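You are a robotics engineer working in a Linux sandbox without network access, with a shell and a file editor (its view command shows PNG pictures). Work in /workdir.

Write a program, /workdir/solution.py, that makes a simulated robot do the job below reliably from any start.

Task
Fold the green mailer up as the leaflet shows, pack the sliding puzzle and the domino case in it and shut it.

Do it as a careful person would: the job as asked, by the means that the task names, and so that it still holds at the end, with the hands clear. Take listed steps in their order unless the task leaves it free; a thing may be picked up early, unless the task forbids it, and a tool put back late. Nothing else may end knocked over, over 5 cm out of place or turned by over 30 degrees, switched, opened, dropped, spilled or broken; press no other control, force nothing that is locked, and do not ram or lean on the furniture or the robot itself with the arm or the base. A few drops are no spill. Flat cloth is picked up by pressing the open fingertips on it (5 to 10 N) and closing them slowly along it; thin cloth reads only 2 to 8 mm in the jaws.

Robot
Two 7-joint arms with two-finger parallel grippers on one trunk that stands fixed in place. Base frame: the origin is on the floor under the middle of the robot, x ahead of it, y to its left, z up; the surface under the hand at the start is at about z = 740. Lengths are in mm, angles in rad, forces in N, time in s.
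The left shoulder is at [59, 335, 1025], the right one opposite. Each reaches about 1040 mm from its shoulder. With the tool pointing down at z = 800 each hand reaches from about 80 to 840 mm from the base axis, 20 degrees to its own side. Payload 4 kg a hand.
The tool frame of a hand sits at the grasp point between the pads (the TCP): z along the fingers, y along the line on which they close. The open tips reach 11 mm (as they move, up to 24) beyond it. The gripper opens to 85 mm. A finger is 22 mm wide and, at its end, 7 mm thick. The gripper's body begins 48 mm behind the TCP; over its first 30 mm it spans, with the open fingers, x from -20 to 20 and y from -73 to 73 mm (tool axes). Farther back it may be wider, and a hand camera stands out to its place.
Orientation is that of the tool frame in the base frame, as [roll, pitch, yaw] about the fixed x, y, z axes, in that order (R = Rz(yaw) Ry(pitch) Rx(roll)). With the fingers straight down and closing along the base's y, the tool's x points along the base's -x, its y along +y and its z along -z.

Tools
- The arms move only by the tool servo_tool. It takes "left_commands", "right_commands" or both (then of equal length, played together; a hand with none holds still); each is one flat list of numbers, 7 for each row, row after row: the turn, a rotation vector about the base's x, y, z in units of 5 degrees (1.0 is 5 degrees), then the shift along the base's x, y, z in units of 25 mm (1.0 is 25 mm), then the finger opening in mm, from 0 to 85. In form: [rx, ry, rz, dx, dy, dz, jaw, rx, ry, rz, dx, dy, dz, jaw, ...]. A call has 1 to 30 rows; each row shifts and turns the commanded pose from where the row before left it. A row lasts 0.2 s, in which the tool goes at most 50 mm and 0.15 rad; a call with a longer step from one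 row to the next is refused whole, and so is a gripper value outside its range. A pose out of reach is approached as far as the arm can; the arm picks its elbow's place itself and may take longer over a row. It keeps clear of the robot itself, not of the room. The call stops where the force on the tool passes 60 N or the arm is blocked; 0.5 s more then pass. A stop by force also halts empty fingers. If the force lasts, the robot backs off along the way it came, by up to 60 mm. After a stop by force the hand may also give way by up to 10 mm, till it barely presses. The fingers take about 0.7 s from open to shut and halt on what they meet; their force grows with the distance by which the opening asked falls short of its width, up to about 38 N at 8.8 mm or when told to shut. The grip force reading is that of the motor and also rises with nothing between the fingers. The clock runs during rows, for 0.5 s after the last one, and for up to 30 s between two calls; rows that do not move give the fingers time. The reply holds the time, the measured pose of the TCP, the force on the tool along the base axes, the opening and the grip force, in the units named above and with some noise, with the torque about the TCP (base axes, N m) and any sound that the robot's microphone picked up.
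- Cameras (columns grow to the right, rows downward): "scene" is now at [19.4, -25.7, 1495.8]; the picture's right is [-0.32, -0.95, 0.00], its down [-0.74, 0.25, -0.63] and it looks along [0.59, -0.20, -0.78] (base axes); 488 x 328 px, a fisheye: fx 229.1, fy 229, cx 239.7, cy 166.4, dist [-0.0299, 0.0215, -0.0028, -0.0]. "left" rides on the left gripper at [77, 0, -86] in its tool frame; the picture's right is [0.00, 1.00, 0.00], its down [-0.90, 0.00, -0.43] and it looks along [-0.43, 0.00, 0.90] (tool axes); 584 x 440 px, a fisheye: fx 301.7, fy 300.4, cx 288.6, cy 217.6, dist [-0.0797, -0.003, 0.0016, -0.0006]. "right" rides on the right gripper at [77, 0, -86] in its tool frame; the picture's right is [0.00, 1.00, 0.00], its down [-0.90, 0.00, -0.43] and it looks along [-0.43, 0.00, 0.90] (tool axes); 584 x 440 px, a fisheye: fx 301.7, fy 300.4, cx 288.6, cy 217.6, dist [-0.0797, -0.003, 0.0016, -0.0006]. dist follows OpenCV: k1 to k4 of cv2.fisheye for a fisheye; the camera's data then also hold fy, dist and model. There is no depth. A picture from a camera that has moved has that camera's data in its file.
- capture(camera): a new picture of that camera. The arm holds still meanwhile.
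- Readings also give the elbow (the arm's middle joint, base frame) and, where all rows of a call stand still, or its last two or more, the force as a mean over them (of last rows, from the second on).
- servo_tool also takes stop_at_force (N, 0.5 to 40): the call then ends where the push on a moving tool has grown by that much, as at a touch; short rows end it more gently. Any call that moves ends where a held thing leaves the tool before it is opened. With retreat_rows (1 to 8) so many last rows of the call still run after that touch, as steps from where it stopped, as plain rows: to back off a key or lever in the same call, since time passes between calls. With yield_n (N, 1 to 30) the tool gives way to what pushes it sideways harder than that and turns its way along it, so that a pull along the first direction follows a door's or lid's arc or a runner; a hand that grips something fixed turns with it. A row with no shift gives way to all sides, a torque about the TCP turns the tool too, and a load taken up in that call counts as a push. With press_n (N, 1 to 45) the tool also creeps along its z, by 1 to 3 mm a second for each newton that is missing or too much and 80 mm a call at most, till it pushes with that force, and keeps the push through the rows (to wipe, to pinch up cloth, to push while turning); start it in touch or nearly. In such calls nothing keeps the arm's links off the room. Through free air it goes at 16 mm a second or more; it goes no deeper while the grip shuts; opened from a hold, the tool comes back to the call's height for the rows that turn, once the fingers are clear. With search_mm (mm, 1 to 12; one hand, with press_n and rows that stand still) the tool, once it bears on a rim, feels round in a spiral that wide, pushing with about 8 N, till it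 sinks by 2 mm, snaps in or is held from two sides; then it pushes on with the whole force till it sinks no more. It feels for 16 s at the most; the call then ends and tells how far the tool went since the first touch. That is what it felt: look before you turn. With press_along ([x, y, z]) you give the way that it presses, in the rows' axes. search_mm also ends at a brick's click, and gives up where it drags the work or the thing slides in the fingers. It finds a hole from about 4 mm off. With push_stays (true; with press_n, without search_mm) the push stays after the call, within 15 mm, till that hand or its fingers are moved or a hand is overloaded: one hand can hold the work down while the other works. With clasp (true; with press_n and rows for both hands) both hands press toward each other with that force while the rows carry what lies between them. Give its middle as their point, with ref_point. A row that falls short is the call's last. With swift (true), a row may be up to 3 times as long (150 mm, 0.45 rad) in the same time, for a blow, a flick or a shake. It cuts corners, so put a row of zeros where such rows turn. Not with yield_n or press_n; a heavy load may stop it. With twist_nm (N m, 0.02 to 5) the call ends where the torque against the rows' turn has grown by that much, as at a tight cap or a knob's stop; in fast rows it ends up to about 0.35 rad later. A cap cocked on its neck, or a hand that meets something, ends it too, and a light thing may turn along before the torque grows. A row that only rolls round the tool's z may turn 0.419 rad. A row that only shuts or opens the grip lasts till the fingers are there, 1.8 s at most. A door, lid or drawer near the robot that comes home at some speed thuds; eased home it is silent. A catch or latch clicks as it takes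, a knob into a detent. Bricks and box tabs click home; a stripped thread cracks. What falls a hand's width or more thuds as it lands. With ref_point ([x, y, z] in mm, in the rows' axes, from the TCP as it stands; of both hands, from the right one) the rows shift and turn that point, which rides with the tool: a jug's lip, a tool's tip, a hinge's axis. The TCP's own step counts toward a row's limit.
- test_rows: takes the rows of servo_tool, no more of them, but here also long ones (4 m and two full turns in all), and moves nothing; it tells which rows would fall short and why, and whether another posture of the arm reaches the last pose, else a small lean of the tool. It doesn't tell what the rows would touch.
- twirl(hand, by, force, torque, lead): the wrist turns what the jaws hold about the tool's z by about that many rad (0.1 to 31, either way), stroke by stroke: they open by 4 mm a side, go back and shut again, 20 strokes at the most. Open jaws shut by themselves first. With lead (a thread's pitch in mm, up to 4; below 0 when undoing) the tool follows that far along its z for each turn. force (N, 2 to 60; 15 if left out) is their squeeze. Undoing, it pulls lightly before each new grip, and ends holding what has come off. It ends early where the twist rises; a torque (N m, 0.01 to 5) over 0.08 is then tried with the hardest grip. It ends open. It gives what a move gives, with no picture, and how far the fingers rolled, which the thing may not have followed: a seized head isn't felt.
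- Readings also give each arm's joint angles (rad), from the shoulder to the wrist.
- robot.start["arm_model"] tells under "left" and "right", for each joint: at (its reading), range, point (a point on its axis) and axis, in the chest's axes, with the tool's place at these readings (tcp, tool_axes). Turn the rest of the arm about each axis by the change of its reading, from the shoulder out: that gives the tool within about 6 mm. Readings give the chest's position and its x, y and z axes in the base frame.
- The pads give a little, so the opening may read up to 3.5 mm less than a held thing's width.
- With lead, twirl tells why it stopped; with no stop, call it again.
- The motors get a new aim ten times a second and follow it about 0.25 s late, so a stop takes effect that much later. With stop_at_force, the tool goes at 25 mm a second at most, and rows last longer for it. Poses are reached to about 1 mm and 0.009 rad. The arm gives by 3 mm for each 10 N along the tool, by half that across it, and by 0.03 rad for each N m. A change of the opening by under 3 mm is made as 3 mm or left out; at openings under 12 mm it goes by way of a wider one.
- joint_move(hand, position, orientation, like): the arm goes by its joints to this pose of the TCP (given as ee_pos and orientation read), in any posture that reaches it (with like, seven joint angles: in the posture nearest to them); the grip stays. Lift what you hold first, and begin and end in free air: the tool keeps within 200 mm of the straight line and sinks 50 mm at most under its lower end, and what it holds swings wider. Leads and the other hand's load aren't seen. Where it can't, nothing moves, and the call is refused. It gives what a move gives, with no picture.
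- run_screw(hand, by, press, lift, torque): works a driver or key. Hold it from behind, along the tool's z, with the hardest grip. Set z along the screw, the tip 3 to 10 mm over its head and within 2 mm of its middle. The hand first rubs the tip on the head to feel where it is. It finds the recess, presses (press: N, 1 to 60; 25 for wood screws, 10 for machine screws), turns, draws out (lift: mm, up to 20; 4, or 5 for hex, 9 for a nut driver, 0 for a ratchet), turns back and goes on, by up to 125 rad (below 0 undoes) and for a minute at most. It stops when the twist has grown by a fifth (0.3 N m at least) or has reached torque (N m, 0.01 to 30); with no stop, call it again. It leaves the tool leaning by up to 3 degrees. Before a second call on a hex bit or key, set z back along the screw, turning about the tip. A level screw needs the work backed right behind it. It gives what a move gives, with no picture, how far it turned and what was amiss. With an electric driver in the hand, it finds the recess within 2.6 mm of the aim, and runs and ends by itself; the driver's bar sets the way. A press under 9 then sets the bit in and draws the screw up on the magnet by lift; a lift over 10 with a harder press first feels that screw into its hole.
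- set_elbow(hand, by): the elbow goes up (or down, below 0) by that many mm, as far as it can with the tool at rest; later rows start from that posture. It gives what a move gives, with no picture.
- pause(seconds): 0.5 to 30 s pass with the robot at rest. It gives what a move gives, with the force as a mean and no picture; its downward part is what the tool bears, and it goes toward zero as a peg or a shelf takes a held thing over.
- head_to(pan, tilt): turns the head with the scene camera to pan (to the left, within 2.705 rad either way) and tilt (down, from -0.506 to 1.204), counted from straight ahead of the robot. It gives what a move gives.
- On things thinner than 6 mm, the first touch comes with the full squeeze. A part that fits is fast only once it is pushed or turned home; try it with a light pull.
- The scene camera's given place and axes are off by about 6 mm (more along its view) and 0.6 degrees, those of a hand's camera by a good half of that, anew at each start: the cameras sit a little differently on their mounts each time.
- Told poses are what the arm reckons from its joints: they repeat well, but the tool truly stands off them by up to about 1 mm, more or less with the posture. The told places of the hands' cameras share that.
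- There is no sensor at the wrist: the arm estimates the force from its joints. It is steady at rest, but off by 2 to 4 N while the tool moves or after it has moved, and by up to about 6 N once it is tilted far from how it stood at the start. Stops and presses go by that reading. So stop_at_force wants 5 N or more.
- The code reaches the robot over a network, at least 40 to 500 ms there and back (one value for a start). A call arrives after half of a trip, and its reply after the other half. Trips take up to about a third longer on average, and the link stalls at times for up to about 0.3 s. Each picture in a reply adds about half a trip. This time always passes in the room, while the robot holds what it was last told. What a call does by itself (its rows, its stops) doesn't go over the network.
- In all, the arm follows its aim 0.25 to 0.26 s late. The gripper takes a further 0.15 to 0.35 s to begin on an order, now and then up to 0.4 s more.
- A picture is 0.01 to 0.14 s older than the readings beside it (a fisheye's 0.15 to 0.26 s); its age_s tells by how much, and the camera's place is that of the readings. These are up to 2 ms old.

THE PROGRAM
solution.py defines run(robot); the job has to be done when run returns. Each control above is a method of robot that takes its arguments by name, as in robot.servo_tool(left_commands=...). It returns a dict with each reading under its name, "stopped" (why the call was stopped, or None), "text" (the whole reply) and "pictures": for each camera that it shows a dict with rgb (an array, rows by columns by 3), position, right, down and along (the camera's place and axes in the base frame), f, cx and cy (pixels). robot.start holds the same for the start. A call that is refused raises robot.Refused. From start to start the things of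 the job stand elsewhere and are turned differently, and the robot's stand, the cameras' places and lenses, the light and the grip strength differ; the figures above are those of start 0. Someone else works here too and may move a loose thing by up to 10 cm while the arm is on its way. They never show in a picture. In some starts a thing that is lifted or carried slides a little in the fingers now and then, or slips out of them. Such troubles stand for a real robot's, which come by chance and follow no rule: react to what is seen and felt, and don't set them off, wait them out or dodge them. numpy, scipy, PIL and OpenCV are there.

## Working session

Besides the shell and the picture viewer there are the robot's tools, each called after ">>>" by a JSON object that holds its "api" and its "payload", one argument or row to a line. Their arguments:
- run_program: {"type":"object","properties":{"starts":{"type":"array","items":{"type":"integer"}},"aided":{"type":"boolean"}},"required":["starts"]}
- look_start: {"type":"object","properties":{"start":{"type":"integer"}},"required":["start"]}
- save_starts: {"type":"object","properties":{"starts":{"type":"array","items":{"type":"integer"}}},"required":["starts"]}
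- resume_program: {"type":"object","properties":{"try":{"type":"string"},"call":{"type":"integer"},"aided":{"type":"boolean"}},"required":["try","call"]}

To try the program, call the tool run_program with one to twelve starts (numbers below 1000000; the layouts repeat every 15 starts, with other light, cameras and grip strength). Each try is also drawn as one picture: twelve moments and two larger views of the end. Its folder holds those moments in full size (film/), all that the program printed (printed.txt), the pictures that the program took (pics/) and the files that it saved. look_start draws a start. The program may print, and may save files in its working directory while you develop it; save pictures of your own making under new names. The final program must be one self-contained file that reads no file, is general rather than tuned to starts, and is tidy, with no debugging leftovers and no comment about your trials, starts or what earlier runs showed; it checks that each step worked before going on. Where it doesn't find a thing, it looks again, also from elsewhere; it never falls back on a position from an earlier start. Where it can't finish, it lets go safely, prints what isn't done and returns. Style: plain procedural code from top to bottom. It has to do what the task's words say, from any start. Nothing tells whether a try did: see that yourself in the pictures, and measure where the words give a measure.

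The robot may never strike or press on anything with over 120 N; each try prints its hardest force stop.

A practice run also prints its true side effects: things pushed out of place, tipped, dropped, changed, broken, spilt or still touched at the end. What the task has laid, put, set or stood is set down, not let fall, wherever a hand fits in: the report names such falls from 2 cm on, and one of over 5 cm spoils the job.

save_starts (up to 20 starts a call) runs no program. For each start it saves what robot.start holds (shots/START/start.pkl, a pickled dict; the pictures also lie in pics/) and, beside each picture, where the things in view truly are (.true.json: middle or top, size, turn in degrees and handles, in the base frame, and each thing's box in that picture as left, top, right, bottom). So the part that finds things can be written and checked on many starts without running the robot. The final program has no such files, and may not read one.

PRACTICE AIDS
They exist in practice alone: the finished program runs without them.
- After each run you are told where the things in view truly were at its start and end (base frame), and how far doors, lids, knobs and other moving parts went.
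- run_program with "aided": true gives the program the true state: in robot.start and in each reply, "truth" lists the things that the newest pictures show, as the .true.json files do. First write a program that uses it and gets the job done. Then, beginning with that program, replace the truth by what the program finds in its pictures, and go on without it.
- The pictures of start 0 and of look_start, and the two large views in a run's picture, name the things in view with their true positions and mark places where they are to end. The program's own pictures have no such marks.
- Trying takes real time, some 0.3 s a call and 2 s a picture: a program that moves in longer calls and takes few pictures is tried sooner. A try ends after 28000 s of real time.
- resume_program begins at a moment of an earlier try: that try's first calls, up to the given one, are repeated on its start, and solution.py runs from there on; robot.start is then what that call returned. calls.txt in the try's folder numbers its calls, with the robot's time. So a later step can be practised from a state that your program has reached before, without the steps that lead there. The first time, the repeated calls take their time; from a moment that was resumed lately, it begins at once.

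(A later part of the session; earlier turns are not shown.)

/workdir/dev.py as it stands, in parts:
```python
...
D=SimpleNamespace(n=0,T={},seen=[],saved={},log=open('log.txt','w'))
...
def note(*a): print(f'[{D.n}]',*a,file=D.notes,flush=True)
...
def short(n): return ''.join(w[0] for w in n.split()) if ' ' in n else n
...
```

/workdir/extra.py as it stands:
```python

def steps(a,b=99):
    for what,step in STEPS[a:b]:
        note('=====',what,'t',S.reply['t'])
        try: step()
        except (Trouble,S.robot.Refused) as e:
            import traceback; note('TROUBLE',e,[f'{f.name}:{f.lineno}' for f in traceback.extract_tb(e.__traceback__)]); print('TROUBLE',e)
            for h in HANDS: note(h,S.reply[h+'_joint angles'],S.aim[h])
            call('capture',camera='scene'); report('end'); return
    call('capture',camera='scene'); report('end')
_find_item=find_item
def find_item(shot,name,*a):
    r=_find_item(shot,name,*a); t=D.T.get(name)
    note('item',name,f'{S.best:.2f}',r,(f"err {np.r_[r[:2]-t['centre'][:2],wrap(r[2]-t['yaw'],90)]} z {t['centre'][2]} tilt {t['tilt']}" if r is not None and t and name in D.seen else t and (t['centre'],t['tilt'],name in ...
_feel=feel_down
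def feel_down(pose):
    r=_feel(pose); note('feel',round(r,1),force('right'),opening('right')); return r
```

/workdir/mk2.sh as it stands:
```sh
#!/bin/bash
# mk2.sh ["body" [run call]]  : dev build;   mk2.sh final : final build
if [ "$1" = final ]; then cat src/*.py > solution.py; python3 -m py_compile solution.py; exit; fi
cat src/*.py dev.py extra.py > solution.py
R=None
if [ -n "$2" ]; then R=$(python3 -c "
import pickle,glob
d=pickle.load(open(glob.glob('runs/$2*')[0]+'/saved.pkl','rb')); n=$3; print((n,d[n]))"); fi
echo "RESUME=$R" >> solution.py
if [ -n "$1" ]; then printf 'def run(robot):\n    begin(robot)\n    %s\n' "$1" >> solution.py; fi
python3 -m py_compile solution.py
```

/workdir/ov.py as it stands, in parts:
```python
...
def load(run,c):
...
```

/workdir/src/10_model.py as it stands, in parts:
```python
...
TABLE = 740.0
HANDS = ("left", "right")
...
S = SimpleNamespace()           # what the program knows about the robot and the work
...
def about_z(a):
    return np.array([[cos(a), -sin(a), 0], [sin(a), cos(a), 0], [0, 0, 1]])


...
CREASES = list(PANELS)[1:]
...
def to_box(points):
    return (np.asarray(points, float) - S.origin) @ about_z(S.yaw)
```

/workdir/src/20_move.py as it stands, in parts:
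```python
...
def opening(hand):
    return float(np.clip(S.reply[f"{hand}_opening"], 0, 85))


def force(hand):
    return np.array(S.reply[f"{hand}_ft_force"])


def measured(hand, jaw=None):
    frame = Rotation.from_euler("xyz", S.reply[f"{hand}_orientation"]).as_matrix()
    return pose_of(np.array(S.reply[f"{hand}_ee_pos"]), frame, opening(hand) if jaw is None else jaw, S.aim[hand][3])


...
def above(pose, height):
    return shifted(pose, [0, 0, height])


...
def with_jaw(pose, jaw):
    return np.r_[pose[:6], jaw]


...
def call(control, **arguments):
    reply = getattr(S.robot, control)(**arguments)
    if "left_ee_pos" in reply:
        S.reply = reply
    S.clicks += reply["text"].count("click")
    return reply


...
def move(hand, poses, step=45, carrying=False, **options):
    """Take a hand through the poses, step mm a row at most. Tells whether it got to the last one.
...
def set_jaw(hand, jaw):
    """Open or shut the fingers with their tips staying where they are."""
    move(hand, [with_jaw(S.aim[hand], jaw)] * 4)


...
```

```bash
cd /workdir && cat > lg.py <<'E'
"""lg.py RUN from to [hand]: compact log"""
import sys,re,glob,pickle,numpy as np
exec(open('src/10_model.py').read()+open('src/20_move.py').read())
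np.set_printoptions(precision=1,suppress=True,linewidth=200)
run,a,b=sys.argv[1],int(sys.argv[2]),int(sys.argv[3]); hs=sys.argv[4:] or HANDS
saved=pickle.load(open(f'runs/{run}/saved.pkl','rb'))
for blk in open(f'runs/{run}/log.txt').read().split('== ')[1:]:
    w=blk.split()
    if not w[0].isdigit() or not a<=int(w[0])<=b: continue
    n=int(w[0]); o=f"{n} {w[1][:5]} {'>'.join(w[2].split('>')[-2:])}"
    if 'left_ee_pos' in blk:
        R={k:eval(v) for k,v in re.findall(r'^(\w[\w ]*): ([-\[\d].*[\]\d])$',blk,re.M) if k.split('_')[0] in('t','left','right') and 'allow' not in k}
        S.reply=R; sv=saved[n]; S.origin=np.array(sv['origin'][1]); S.yaw=sv['yaw']; S.aim={h:np.array(q[1]) for h,q in sv['aim'].items()}
        o+=f" t={R['t']}"
        for h in hs:
            m=measured(h); o+=f" | {h[0]} {to_box(m[:3])} aim {to_box(S.aim[h][:3])} F {force(h)@about_z(S.yaw)} op {opening(h)}/{S.aim[h][6]:.0f}"
            if len(hs)==1: o+=f" j {np.round(R[h+'_joint angles'],1).tolist()} el {np.round(R[h+'_elbow']).tolist()}"
    print(o,*[l[:90] for l in blk.split('\n') if l.startswith('!!')])
E
python3 lg.py 045_start0 166 192 right; python3 lg.py 045_start13 52 78 right
```

```text
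166 captu look>take
167 servo fold_all_ears>straighten_back_wall t=374.2 | r [72.  93.  30.8] aim [71.3 91.7 31.1] F [ 1.  -1.7  1.3] op 0.0/0 j [-0.1, 1.8, -1.7, 1.2, 1.0, 1.1, 2.4] el [464.0, -400.0, 930.0]
168 servo straighten_back_wall>sweep t=376.4 | r [66.7 61.9 48.6] aim [65.5 59.  47.5] F [2.6 1.5 1.8] op 0.0/0 j [-0.2, 1.8, -1.7, 1.3, 1.0, 1.0, 2.3] el [464.0, -413.0, 943.0]
169 pause straighten_back_wall>wait t=380.0 | r [66.8 61.9 48.7] aim [65.5 59.  47.5] F [2.6 1.5 1.6] op 0.0/0 j [-0.2, 1.8, -1.7, 1.3, 1.0, 1.0, 2.3] el [464.0, -413.0, 943.0]
170 servo straighten_back_wall>sweep t=381.8 | r [69.9 81.6 39.2] aim [69.6 81.6 39.2] F [ 1.2 -3.1  2.1] op 0.0/0 j [-0.2, 1.8, -1.7, 1.2, 0.9, 1.0, 2.4] el [465.0, -405.0, 937.0]
171 servo fold_all_ears>straighten_back_wall t=383.0 | r [125.4 102.7  76.8] aim [125.4 101.9  76.3] F [ 1.7 -1.   1.4] op 0.0/0 j [-0.2, 1.8, -1.7, 1.2, 0.9, 1.1, 2.4] el [460.0, -441.0, 955.0]
172 servo fold_side_wall>park t=385.4 | r [300.8  10.1 260.1] aim [300.  10. 260.] F [ 0.9 -1.7 -0.2] op 0.0/0 j [-0.5, 1.1, -1.8, 1.5, 0.8, 1.5, 2.0] el [385.0, -528.0, 1204.0]
173 joint park>settle_arm t=388.8 | r [299.8  10.2 260.6] aim [299.8  10.2 260.6] F [-0.2 -0.1  0.8] op 0.0/0 j [0.0, 0.5, -0.8, 1.5, 0.4, 1.4, 2.3] el [255.0, -338.0, 1398.0]
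174 servo fold_side_wall>park t=389.6 | r [300.2  10.2 260.2] aim [300.  10. 260.] F [ 0.1 -0.   0.9] op 0.0/0 j [-0.0, 0.5, -0.9, 1.5, 0.4, 1.4, 2.3] el [256.0, -338.0, 1397.0]
175 servo fold_side_wall>raise_right_wall t=394.8 | r [132.4 -51.3 -23.7] aim [131.9 -51.9 -23.9] F [ 0.7 -0.7  0.2] op 0.0/0 j [1.0, 1.1, -0.3, 2.3, 2.5, 1.2, -0.5] el [277.0, -28.0, 1223.0]
176 servo raise_right_wall>sweep t=398.4 | r [ 94.  -36.3  51.1] aim [ 93.3 -36.5  50.9] F [ 2.7 -2.3  0. ] op 0.0/0 j [-0.1, 1.3, -1.0, 2.3, 3.0, 0.8, 0.1] el [458.0, -369.0, 1157.0]
177 pause raise_right_wall>wait t=402.0 | r [ 93.9 -36.7  50.9] aim [ 93.3 -36.5  50.9] F [ 2.7 -1.8  0.5] op 0.0/0 j [-0.1, 1.3, -1.0, 2.3, 3.0, 0.8, 0.1] el [458.0, -369.0, 1157.0]
178 servo fold_side_wall>raise_right_wall t=403.8 | r [160.1 -40.   45.2] aim [160. -40.  45.] F [ 0.6 -1.4  1.1] op 0.0/0 j [-0.5, 1.5, -1.1, 2.2, 2.9, 0.2, 0.4] el [425.0, -532.0, 1080.0]
179 servo fold_side_wall>roll_wall t=405.0 | r [187.8  -4.2  68.5] aim [187.4  -4.   68.3] F [-0.2 -2.1  0.8] op 19.9/20 j [-0.7, 1.6, -1.1, 2.0, 2.8, -0.3, 0.7] el [384.0, -598.0, 1007.0]
180 servo fold_side_wall>roll_wall t=409.9 | r [66.6 -4.7 46. ] aim [67.2 -4.  44.7] F [ 0.2 -0.2  3.1] op 55.9/56 j [0.7, 0.8, -0.1, 1.7, 2.4, -0.5, -0.1] el [294.0, -153.0, 1326.0]
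181 servo fold_side_wall>roll_wall t=412.0 | r [75.4 -4.1 15.7] aim [74.8 -4.  15. ] F [2.4 1.5 3. ] op 30.0/30 j [1.1, 1.0, 0.5, 1.3, 2.7, -1.0, -0.6] el [217.0, -23.0, 1266.0]
182 servo fold_side_wall>roll_wall t=414.9 | r [85.2 -4.1 15.6] aim [84.9 -4.  15. ] F [0.9 1.7 0. ] op 10.3/9 j [1.1, 0.9, 0.5, 1.3, 2.7, -1.0, -0.5] el [216.0, -27.0, 1271.0] !! stopped in row 9 (right hand): the held thing left the tool; the commanded pose is now 
183 servo roll_wall>set_jaw t=416.4 | r [85.5 -4.1 15.4] aim [85.2 -4.1 15.6] F [ 1.9  1.3 -0.1] op 9.2/5 j [1.1, 0.9, 0.5, 1.3, 2.7, -1.0, -0.5] el [216.0, -27.0, 1271.0]
184 servo roll_wall>bear_down t=417.4 | r [85.3 -4.  15.2] aim [85.8 -4.3 10.6] F [2.4 0.1 7.6] op 9.2/5 j [1.1, 0.9, 0.5, 1.3, 2.7, -1.0, -0.5] el [217.0, -27.0, 1271.0]
185 servo roll_wall>bear_down t=418.4 | r [85.3 -4.  15.2] aim [86.6 -5.2  5.6] F [ 3.5 -0.1 14.8] op 9.2/5 j [1.1, 0.9, 0.5, 1.3, 2.7, -1.0, -0.5] el [216.0, -27.0, 1272.0]
186 servo roll_wall>bear_down t=419.4 | r [85.6 -3.9 14. ] aim [88.2 -6.3  0.6] F [ 4.  -1.1 18.8] op 9.2/5 j [1.1, 0.9, 0.5, 1.4, 2.7, -0.9, -0.5] el [216.0, -27.0, 1272.0]
187 servo roll_wall>bear_down t=420.5 | r [85.6 -3.4 10.4] aim [89.9 -7.9 -4.4] F [ 0.   1.9 19.2] op 9.2/5 j [1.1, 0.9, 0.5, 1.4, 2.7, -0.9, -0.5] el [215.0, -26.0, 1271.0]
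188 servo fold_side_wall>roll_wall t=421.7 | r [85.8 -3.2  9.9] aim [85.6 -3.4 10.4] F [ 1.7 -0.4  0.8] op 9.2/5 j [1.1, 0.9, 0.5, 1.3, 2.7, -1.0, -0.5] el [217.0, -25.0, 1268.0]
189 servo fold_side_wall>roll_wall t=423.2 | r [84.8 -3.7 15.4] aim [84.9 -4.  15. ] F [-0.6 -0.3  1.2] op 34.4/34 j [1.1, 0.9, 0.5, 1.3, 2.7, -1.0, -0.5] el [215.0, -25.0, 1270.0]
190 servo fold_side_wall>roll_wall t=424.2 | r [ 85.5  -4.5 100. ] aim [ 84.9  -4.  100. ] F [0.3 0.3 0. ] op 34.4/34 j [1.1, 0.8, 0.5, 1.3, 2.7, -1.1, -0.6] el [196.0, -49.0, 1307.0]
191 servo roll_wall>set_jaw t=426.2 | r [85.  -3.4 99.9] aim [ 84.9  -4.  100. ] F [1.  1.3 0. ] op 0.0/0 j [1.1, 0.8, 0.5, 1.3, 2.7, -1.1, -0.6] el [197.0, -49.0, 1307.0]
192 servo fold_side_walls>fold_side_wall t=428.2 | r [170.1 -29.2 170.2] aim [170. -30. 170.] F [-0.  -0.6  0.7] op 0.0/0 j [1.0, 0.5, 0.4, 1.7, 2.6, -0.9, -0.3] el [172.0, -178.0, 1401.0]
52 servo press_on>bear_down t=121.5 | r [ 393.3 -228.   260.4] aim [ 392.2 -228.7  260. ] F [-0.4 -0.9  0.1] op 85.0/85 j [-0.3, 0.4, -0.6, 1.6, 0.2, 1.3, 2.7] el [209.0, -377.0, 1415.0]
53 servo press_on>bear_down t=122.5 | r [ 393.1 -228.2  260.3] aim [ 392.2 -228.7  260. ] F [-0.4 -0.8  0.1] op 85.0/85 j [-0.3, 0.4, -0.6, 1.6, 0.2, 1.3, 2.7] el [209.0, -377.0, 1415.0]
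54 servo steps>start_back_crease t=132.3 | r [ -33.8 -105.2   -7.6] aim [ -35.  -105.4   -8. ] F [ 2.  -4.4 -0.2] op 0.0/0 j [1.5, 1.0, 0.4, 2.0, -0.4, -0.5, 2.6] el [90.0, 31.0, 1239.0]
55 servo start_back_crease>sweep t=136.2 | r [-18.8  51.7 145.6] aim [-20.   51.7 145.2] F [ 0.6 -4.3  0.9] op 0.0/0 j [1.2, 0.8, 0.5, 1.6, -0.2, -0.0, 2.7] el [165.0, -39.0, 1310.0]
56 servo start_back_crease>sweep t=139.7 | r [-28.5 -95.3  46.8] aim [-30.  -95.4  46.1] F [ 2.  -1.7  0.8] op 0.0/0 j [1.6, 0.9, 0.6, 2.0, -0.3, -0.4, 2.5] el [69.0, 8.0, 1276.0]
57 servo steps>start_back_crease t=143.0 | r [ -34.4 -159.6  200.4] aim [ -35. -160.  200.] F [-0.6 -1.7  0.7] op 0.0/0 j [2.0, 0.6, 1.0, 2.1, -0.5, -0.0, 2.8] el [-31.0, -107.0, 1370.0]
58 servo start_back_crease>lift_off t=144.5 | r [ -34.3 -159.1  200.5] aim [ -35. -160.  200.] F [-0.8 -1.7  0.9] op 0.0/0 j [2.0, 0.6, 1.0, 2.1, -0.5, -0.0, 2.8] el [-31.0, -108.0, 1370.0]
59 servo start_back_crease>lift_off t=146.7 | r [ -34.3 -159.2  200.4] aim [ -35. -160.  200.] F [-1.3 -1.5  0.8] op 0.0/0 j [2.0, 0.6, 1.0, 2.1, -0.5, -0.0, 2.8] el [-31.0, -108.0, 1370.0]
60 servo steps>start_back_crease t=149.3 | r [ -34.3 -159.   200.5] aim [ -35. -160.  200.] F [ 2.  -4.4  0.3] op 0.0/0 j [2.0, 0.6, 1.0, 2.1, -0.5, -0.0, 2.8] el [-31.0, -108.0, 1370.0]
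61 servo steps>start_back_crease t=151.7 | r [ -34.3 -159.2  200.4] aim [ -35. -160.  200.] F [ 1.9 -4.1  0.3] op 0.0/0 j [2.0, 0.6, 1.0, 2.1, -0.5, -0.0, 2.8] el [-31.0, -108.0, 1370.0]
62 servo steps>start_back_crease t=153.4 | r [ -34.3 -159.2  200.5] aim [ -35. -160.  200.] F [ 3.2 -4.1  0.3] op 0.0/0 j [2.0, 0.6, 1.0, 2.1, -0.5, -0.0, 2.8] el [-31.0, -108.0, 1370.0]
63 captu look>take
64 servo steps>fold_back_wall t=160.2 | r [ -34.6 -157.6  200.4] aim [ -35.3 -158.4  200. ] F [ 2.7 -2.3  1.1] op 0.0/0 j [2.0, 0.6, 1.0, 2.1, -0.5, -0.0, 2.8] el [-31.0, -108.0, 1370.0]
65 servo steps>fold_back_wall t=164.1 | r [  1.2 -38.8 101.3] aim [ -0. -40. 100.] F [ 0.2 -1.6  0. ] op 85.0/85 j [1.6, 0.9, 0.7, 1.9, -0.4, -0.2, 2.7] el [60.0, 13.0, 1268.0]
66 servo hold_flat>press_on t=165.4 | r [  0.6 -40.   31.9] aim [ -0.  -40.   31.5] F [ 0.8 -2.8 -0.3] op 85.0/85 j [1.6, 1.1, 0.7, 1.9, -0.4, -0.3, 2.6] el [68.0, 46.0, 1213.0]
67 servo hold_flat>press_on t=166.7 | r [  1.5 -39.1  17.5] aim [ -0.  -40.   16.5] F [ 1.  -3.3  2. ] op 85.0/85 j [1.6, 1.1, 0.7, 1.8, -0.4, -0.4, 2.6] el [72.0, 52.0, 1200.0]
68 servo hold_flat>press_on t=168.0 | r [  1.  -38.7  12.3] aim [ -0.  -40.    7.5] F [ 1.9 -3.3  6.4] op 85.0/85 j [1.6, 1.1, 0.7, 1.8, -0.4, -0.4, 2.6] el [72.0, 55.0, 1194.0]
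69 servo press_on>bear_down t=169.0 | r [  1.  -38.6  12. ] aim [  0.5 -40.    2.5] F [ 2.3 -6.5 14.7] op 85.0/85 j [1.6, 1.2, 0.7, 1.8, -0.4, -0.4, 2.6] el [71.0, 56.0, 1193.0]
70 servo press_on>bear_down t=170.1 | r [  1.  -38.7  12. ] aim [  1.3 -41.9  -2.1] F [ 3.1 -4.9 20. ] op 85.0/85 j [1.6, 1.2, 0.7, 1.8, -0.5, -0.4, 2.6] el [69.0, 57.0, 1191.0]
71 servo steps>fold_back_wall t=171.8 | r [  0.9 -38.6  12. ] aim [  1.3 -41.9  -2.1] F [ 3.1 -4.9 20.2] op 85.0/85 j [1.6, 1.2, 0.7, 1.8, -0.5, -0.4, 2.6] el [69.0, 57.0, 1191.0]
72 servo fold_back_wall>sweep t=176.7 | r [  0.9 -38.6  12. ] aim [  1.3 -41.9  -2.1] F [ 2.8 -4.7 19.8] op 85.0/85 j [1.6, 1.2, 0.7, 1.8, -0.5, -0.4, 2.6] el [69.0, 57.0, 1190.0]
73 pause fold_back_wall>wait t=192.3 | r [  0.8 -38.8  12. ] aim [  1.3 -41.9  -2.1] F [ 2.8 -5.3 20.3] op 85.0/85 j [1.6, 1.2, 0.7, 1.8, -0.5, -0.4, 2.6] el [69.0, 57.0, 1190.0]
74 servo fold_back_wall>sweep t=195.6 | r [  0.7 -38.8  12. ] aim [  1.3 -41.9  -2.1] F [ 3.1 -5.3 20.3] op 85.0/85 j [1.6, 1.2, 0.7, 1.8, -0.5, -0.4, 2.6] el [69.0, 57.0, 1191.0]
75 servo steps>fold_back_wall t=197.6 | r [  0.7 -38.8  12. ] aim [  1.3 -41.9  -2.1] F [ 2.9 -5.3 20.3] op 85.0/85 j [1.6, 1.2, 0.7, 1.8, -0.5, -0.4, 2.6] el [69.0, 57.0, 1191.0]
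76 servo fold_back_wall>lift_off t=199.3 | r [  1.1 -38.5  18.9] aim [  0.7 -38.8  18. ] F [ 2.8 -2.8  0.4] op 85.0/85 j [1.6, 1.1, 0.7, 1.8, -0.4, -0.4, 2.6] el [70.0, 52.0, 1200.0]
77 servo fold_back_wall>lift_off t=200.2 | r [  1.1 -38.4  19.1] aim [  0.7 -38.8  18. ] F [ 2.7 -2.8  0.4] op 85.0/85 j [1.6, 1.1, 0.7, 1.8, -0.4, -0.4, 2.6] el [70.0, 52.0, 1200.0]
78 servo steps>fold_back_wall t=202.4 | r [  1.4 -98.8 100.2] aim [  1.4 -88.3  92.6] F [ 1.  -2.8 -2.3] op 85.0/0 j [1.6, 0.9, 0.6, 2.0, -0.8, -0.4, 3.0] el [46.0, -9.0, 1296.0] !! right hand out of reach, approached as far as the arm can: row 4 (row 4: the arm would 
```

View /workdir/v/m.png

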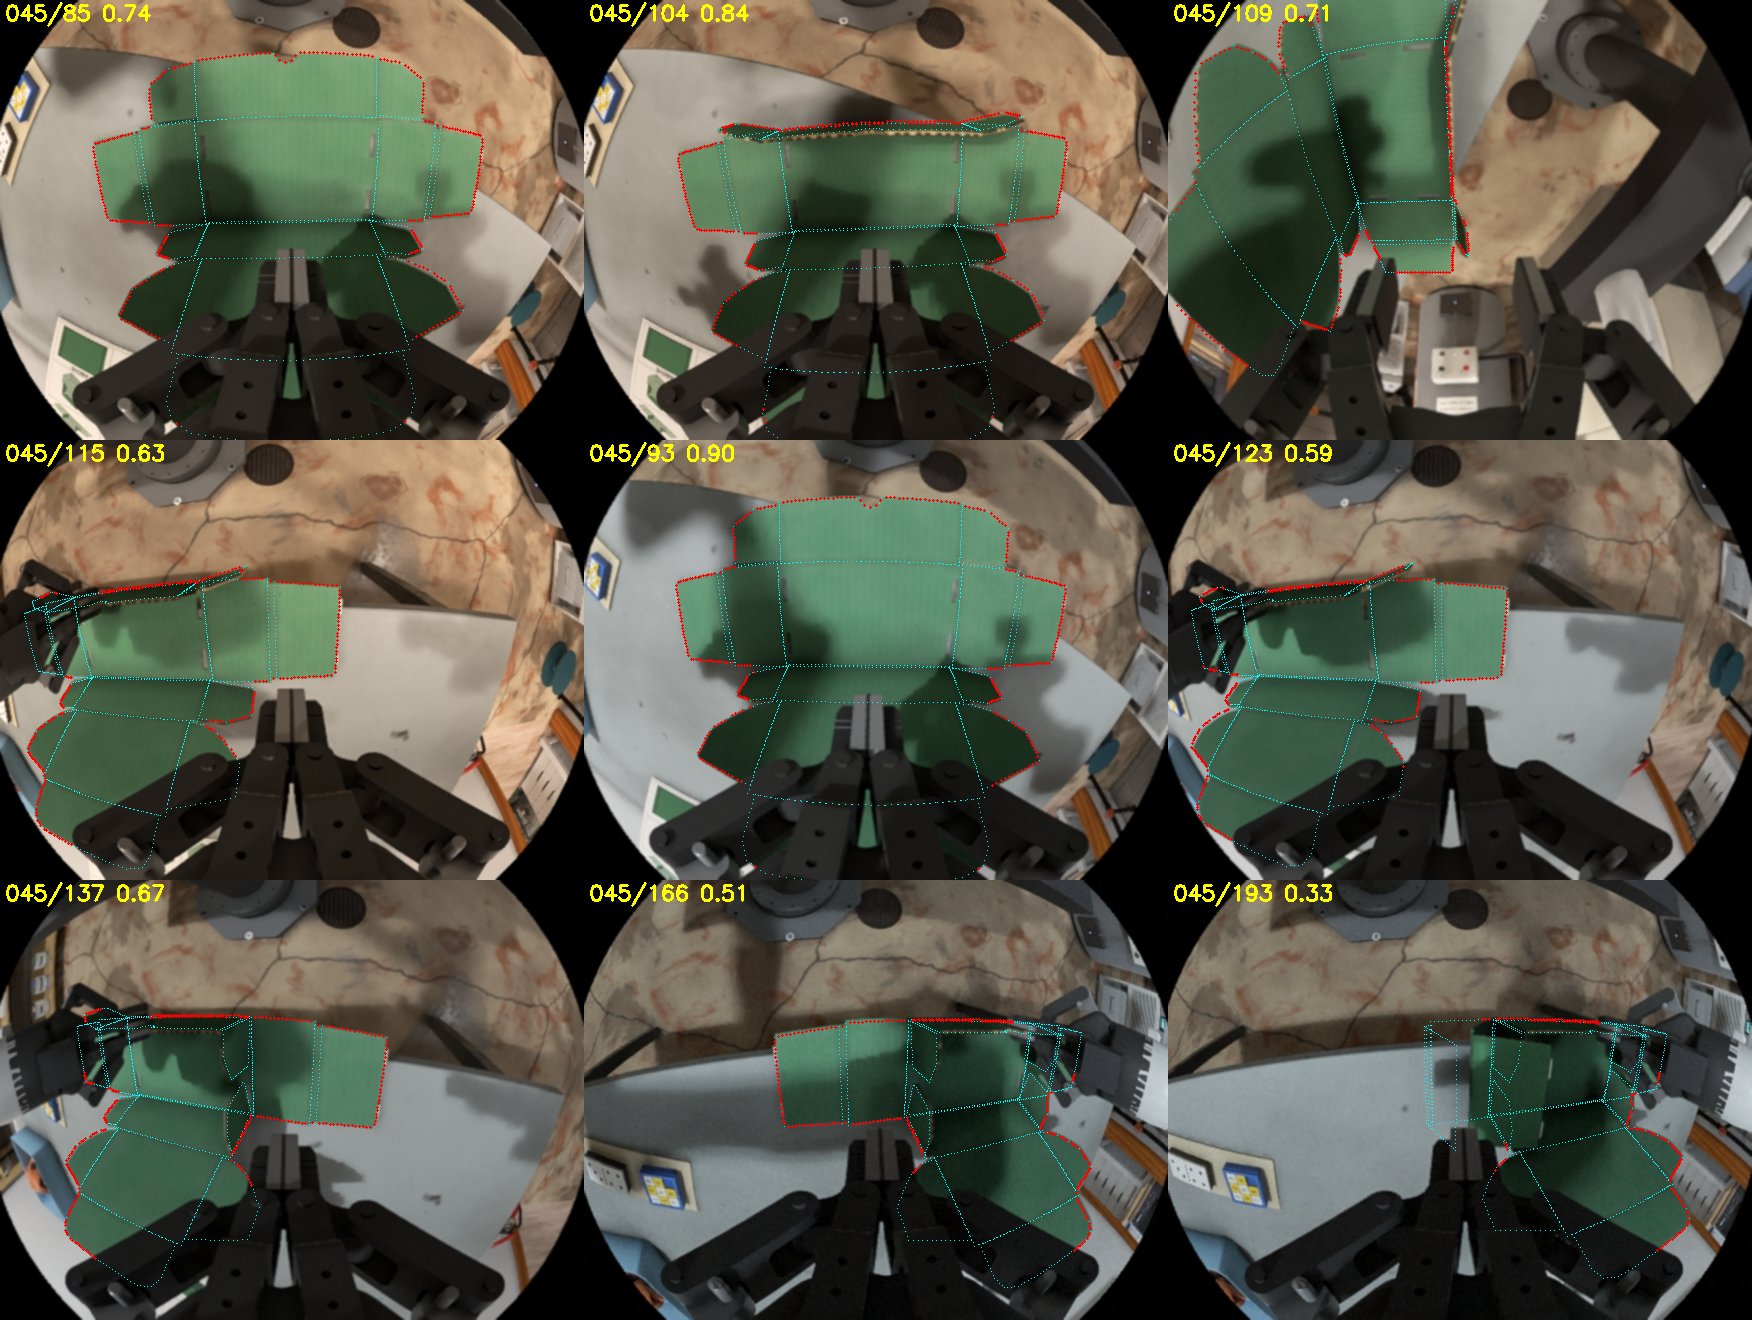

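```bash
cd /workdir && grep -A16 -E "^== (183|186|187) " runs/045_start0/log.txt | grep -E "==|right_finger" | cut -c1-80; grep -E "finger_force|^==" runs/038_start4/log.txt | grep -v right_ | sed -n '15,34p' | cut -c1-60; cat >> extra.py <<'E'
def ang(tag,*cams):
    seen=set()
    for c in cams or ('scene',): call('capture',camera=c); seen|=set(D.seen)
    m=D.T['green mailer']
    note(tag,' '.join(f"{short(n)}={D.T[n]['now']:.0f}" for n in CREASES if n in seen and abs(D.T[n]['now'])>0.5),'| box',to_box(m['centre']),m['yaw'],m['tilt'],
         *[f"| {h[0]} {to_box(measured(h)[:3])} F {force(h)@about_z(S.yaw)} op {opening(h)} {S.reply[h+'_finger_force']}" for h in HANDS])
def exp1():
    h='right'; ang('crimp','scene','left'); q=S.aim[h].copy(); f0=force(h); set_jaw(h,0); ang('shut','scene','left')
    for i in range(8):
        move(h,above(S.aim[h],-5),3); ang(i,'left')
        if measured(h)[2]<TABLE+9: break
    move(h,np.r_[measured(h)[:3],S.aim[h][3:]],8); ang('relaxed','scene','left')
    move(h,[with_jaw(q,34)]*4); ang('open','scene','left')
E
./mk2.sh "exp1()" 045_start0 182
```

```text
== 183 servo_tool steps>fold_side_walls>fold_side_wall>roll_wall>set_jaw {'right
== 186 servo_tool steps>fold_side_walls>fold_side_wall>roll_wall>bear_down {'rig
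right_finger_force: 16.2
== 187 servo_tool steps>fold_side_walls>fold_side_wall>roll_wall>bear_down {'rig
right_finger_force: 17.1
left_finger_force: 9.5
== 199 capture {'camera': 'left'}
== 200 servo_tool {'left_commands': [0.0, 0.0, 0.0, 0.0, 0.0
left_finger_force: 21.3
== 201 servo_tool {'left_commands': [0.0, 0.0, 0.0, 0.003333
left_finger_force: 20.7
== 202 servo_tool {'left_commands': [0.0, 0.0, 0.0, -0.01888
left_finger_force: 21.7
== 203 servo_tool {'left_commands': [0.0, 0.0, 0.0, -0.04111
left_finger_force: 21.8
== 204 servo_tool {'left_commands': [0.0, 0.0, 0.0, -0.00222
left_finger_force: 22.4
== 205 capture {'camera': 'left'}
== 206 servo_tool {'left_commands': [0.0, 0.0, 0.0, 0.071690
left_finger_force: 21.5
== 207 servo_tool {'left_commands': [0.0, 0.0, 0.0, -0.02560
left_finger_force: 0.1
== 208 servo_tool {'left_commands': [0.0, 0.0, 0.0, 0.0, 0.0
left_finger_force: 0.1
== 209 capture {'camera': 'left'}
```

>>> {"api": "resume_program", "payload": {
  "try": "045_start0",
  "call": 182,
  "aided": true
}}

```text
start 0: the program ran to its end; ended at 435 s after 25 calls; force stops 0; side effects: order box front is still touched; picture: runs/046_start0/film.png
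truly, at the start (base frame, mm): green mailer middle [533.0, 84.0, 741.0], turned -123.0 degrees; sliding puzzle middle [554.0, -200.0, 754.0], turned 170.0 degrees; green mailer inside top [536.0, 82.0, 743.0], turned -123.0 degrees; domino case middle [528.0, -302.0, 754.0], turned 163.0 degrees; order board middle [540.0, -253.0, 742.0], turned 166.0 degrees; green mailer left front ear middle [521.0, 221.0, 741.0], turned to -0.0 degrees (shut 90.0, open 0.0); green mailer front wall middle [461.0, 131.0, 741.0], turned to 0.0 degrees (shut 90.0, open 0.0); green mailer left outer wall middle [598.0, 184.0, 741.0], turned to -0.0 degrees (shut 90.0, open 0.0); green mailer left wall top middle [617.0, 214.0, 741.0], turned to 0.0 degrees (shut 90.0, open 0.0); green mailer left inner wall middle [636.0, 242.0, 741.0], turned to 0.0 degrees (shut 90.0, open 0.0); green mailer right inner wall middle [430.0, -75.0, 741.0], turned to 0.0 degrees (shut 90.0, open 0.0); green mailer right back ear middle [544.0, -54.0, 741.0], turned to 0.0 degrees (shut 90.0, open 0.0); green mailer right lid wing middle [621.0, -93.0, 741.0], turned to 0.0 degrees (shut 90.0, open 0.0); green mailer right wall top middle [448.0, -46.0, 741.0], turned to 0.0 degrees (shut 90.0, open 0.0); green mailer left back ear middle [663.0, 129.0, 741.0], turned to 0.0 degrees (shut 90.0, open 0.0); green mailer right front ear middle [402.0, 39.0, 741.0], turned to -0.0 degrees (shut 90.0, open 0.0)
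truly, at the end (base frame, mm): green mailer middle [436.0, 199.0, 742.0], turned -89.0 degrees; sliding puzzle middle [554.0, -200.0, 754.0], turned 170.0 degrees; green mailer inside top [440.0, 199.0, 743.0], turned -89.0 degrees; domino case middle [528.0, -302.0, 754.0], turned 163.0 degrees; green mailer right inner wall middle [436.0, 117.0, 776.0], turned to 108.3 degrees (shut 90.0, open 0.0); green mailer right outer wall middle [437.0, 110.0, 773.0], turned to 89.9 degrees (shut 90.0, open 0.0); green mailer right front ear middle [406.0, 113.0, 772.0], turned to 89.5 degrees (shut 90.0, open 0.0); green mailer right wall top middle [436.0, 114.0, 806.0], turned to 70.7 degrees (shut 90.0, open 0.0); green mailer front wall middle [381.0, 198.0, 773.0], turned to 89.9 degrees (shut 90.0, open 0.0); green mailer right back ear middle [471.0, 114.0, 775.0], turned to 89.5 degrees (shut 90.0, open 0.0); green mailer left front ear middle [404.0, 283.0, 772.0], turned to 91.6 degrees (shut 90.0, open 0.0); green mailer left back ear middle [469.0, 283.0, 775.0], turned to 91.7 degrees (shut 90.0, open 0.0); green mailer back wall middle [494.0, 199.0, 773.0], turned to 82.2 degrees (shut 90.0, open 0.0); green mailer right lid wing middle [507.0, 99.0, 857.0], turned to 0.1 degrees (shut 90.0, open 0.0); green mailer left outer wall middle [434.0, 319.0, 742.0], turned to 0.5 degrees (shut 90.0, open 0.0); green mailer lid middle [506.0, 200.0, 856.0], turned to -0.5 degrees (shut 90.0, open 0.0)
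truly, parts that move: green mailer left front ear turns from 90 (shut) to 0 (open) degrees: -0 at the start, -38 to 161.2 on the way, 91.6 at the end; green mailer front wall turns from 90 (shut) to 0 (open) degrees: 0 at the start, 0 to 149.3 on the way, 89.9 at the end; green mailer left outer wall turns from 90 (shut) to 0 (open) degrees: -0 at the start, -0 to 0.8 on the way, 0.5 at the end; green mailer left wall top turns from 90 (shut) to 0 (open) degrees: 0 at the start, 0 to 0 on the way, -0 at the end; green mailer left inner wall turns from 90 (shut) to 0 (open) degrees: 0 at the start, 0 to 0 on the way, 0 at the end; green mailer right inner wall turns from 90 (shut) to 0 (open) degrees: 0 at the start, 0 to 113.3 on the way, 108.3 at the end; green mailer right back ear turns from 90 (shut) to 0 (open) degrees: 0 at the start, -13.1 to 158.9 on the way, 89.5 at the end; green mailer right lid wing turns from 90 (shut) to 0 (open) degrees: 0 at the start, 0 to 0.1 on the way, 0.1 at the end
```

```bash
cd /workdir && cat $(ls -d runs/* | tail -1)/notes.txt | cut -c1-260
```

```text
[184] crimp fw=90 bw=82 lfe=92 lbe=92 rfe=90 rbe=90 row=90 rwt=67 riw=113 | box [0.7 2.8 2. ] -89.0 0 | l [-22.6 -53.2  30.4] F [ 0.4 -0.9 -0.1] op 2.9 32.7 | r [85.3 -4.1 15.7] F [0.9 1.7 0. ] op 10.3 1.2
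[187] shut fw=90 bw=82 lfe=92 lbe=92 rfe=90 rbe=90 row=90 rwt=67 riw=113 | box [0.7 2.8 2. ] -89.0 0 | l [-22.7 -53.4  30.4] F [-1.  -1.2  0. ] op 2.9 32.7 | r [85.5 -4.2 15.5] F [2.  1.4 0. ] op 9.2 15.4
[189] 0 fw=90 bw=82 lfe=92 lbe=92 rfe=90 rbe=90 row=90 rwt=67 riw=113 | box [0.7 2.8 2. ] -89.0 0 | l [-22.8 -53.4  30.2] F [-1.6 -1.  -0.6] op 2.9 33.3 | r [85.4 -4.1 15.3] F [ 4.4 -1.4  8.5] op 9.2 15.5
[191] 1 fw=90 bw=82 lfe=92 lbe=92 rfe=90 rbe=90 row=90 rwt=67 riw=113 | box [0.7 2.8 2. ] -89.0 0 | l [-22.8 -53.4  30.2] F [-1.8 -0.4 -0.5] op 2.9 32.9 | r [85.3 -4.  15.3] F [ 6.8 -3.6 16.6] op 9.2 15.8
[193] 2 fw=90 bw=82 lfe=92 lbe=92 rfe=90 rbe=90 row=90 rwt=68 riw=112 | box [0.7 2.8 2. ] -89.0 0 | l [-22.8 -53.5  30.3] F [-1.8 -0.4 -1.8] op 2.9 33.0 | r [85.5 -3.  12.1] F [ 7.8 -3.1 19.4] op 9.2 37.0
[195] 3 fw=90 bw=82 lfe=92 lbe=92 rfe=90 rbe=90 row=90 rwt=68 riw=112 | box [-0.3  2.8  2. ] -89.0 0 | l [-23.  -53.5  30.3] F [-1.9 -0.1 -1.9] op 3.1 32.9 | r [85.3 -2.9 12.1] F [ 9.8 -5.5 24.6] op 9.2 36.8
[197] 4 fw=90 bw=82 lfe=92 lbe=92 rfe=90 rbe=90 row=90 rwt=68 riw=112 | box [-0.3  2.8  2. ] -89.0 0 | l [-23.1 -53.3  30.4] F [-3.   0.1 -0.9] op 3.1 33.0 | r [85.2 -2.8 12. ] F [10.7 -7.4 33.8] op 9.2 37.2
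[199] 5 fw=90 bw=82 lfe=92 lbe=92 rfe=90 rbe=90 row=90 rwt=70 riw=110 | box [-0.3  2.8  2. ] -89.0 0 | l [-23.3 -53.   30.2] F [-3.5  0.4 -1. ] op 3.1 33.1 | r [85.  -2.5 11.8] F [13.2 -9.4 41.6] op 9.2 37.6
[201] 6 fw=90 bw=82 lfe=92 lbe=92 rfe=90 rbe=90 row=90 rwt=72 riw=108 | box [-0.3  2.8  2. ] -89.0 0 | l [-23.5 -52.8  30.3] F [-3.8  0.7 -1. ] op 3.1 32.9 | r [84.4 -1.5  7.6] F [14.6 -8.7 43.7] op 9.2 37.4
[204] relaxed fw=90 bw=82 lfe=92 lbe=92 rfe=90 rbe=90 row=90 rwt=73 riw=107 | box [0.7 2.8 2. ] -89.0 0 | l [-22.6 -53.   30.4] F [-1. -1.  1.] op 3.1 33.0 | r [85.6 -1.7  7.7] F [ 2.8  0.  -0.2] op 9.2 37.8
[207] open fw=90 bw=82 lfe=92 lbe=92 rfe=90 rbe=90 row=90 rwt=71 riw=108 | box [0.7 2.8 2. ] -89.0 0 | l [-22.4 -53.3  30. ] F [-0.5 -1.9 -0.1] op 2.9 32.8 | r [85.4 -4.  16.2] F [ 0.5  0.7 -0.8] op 34.0 0.1
```

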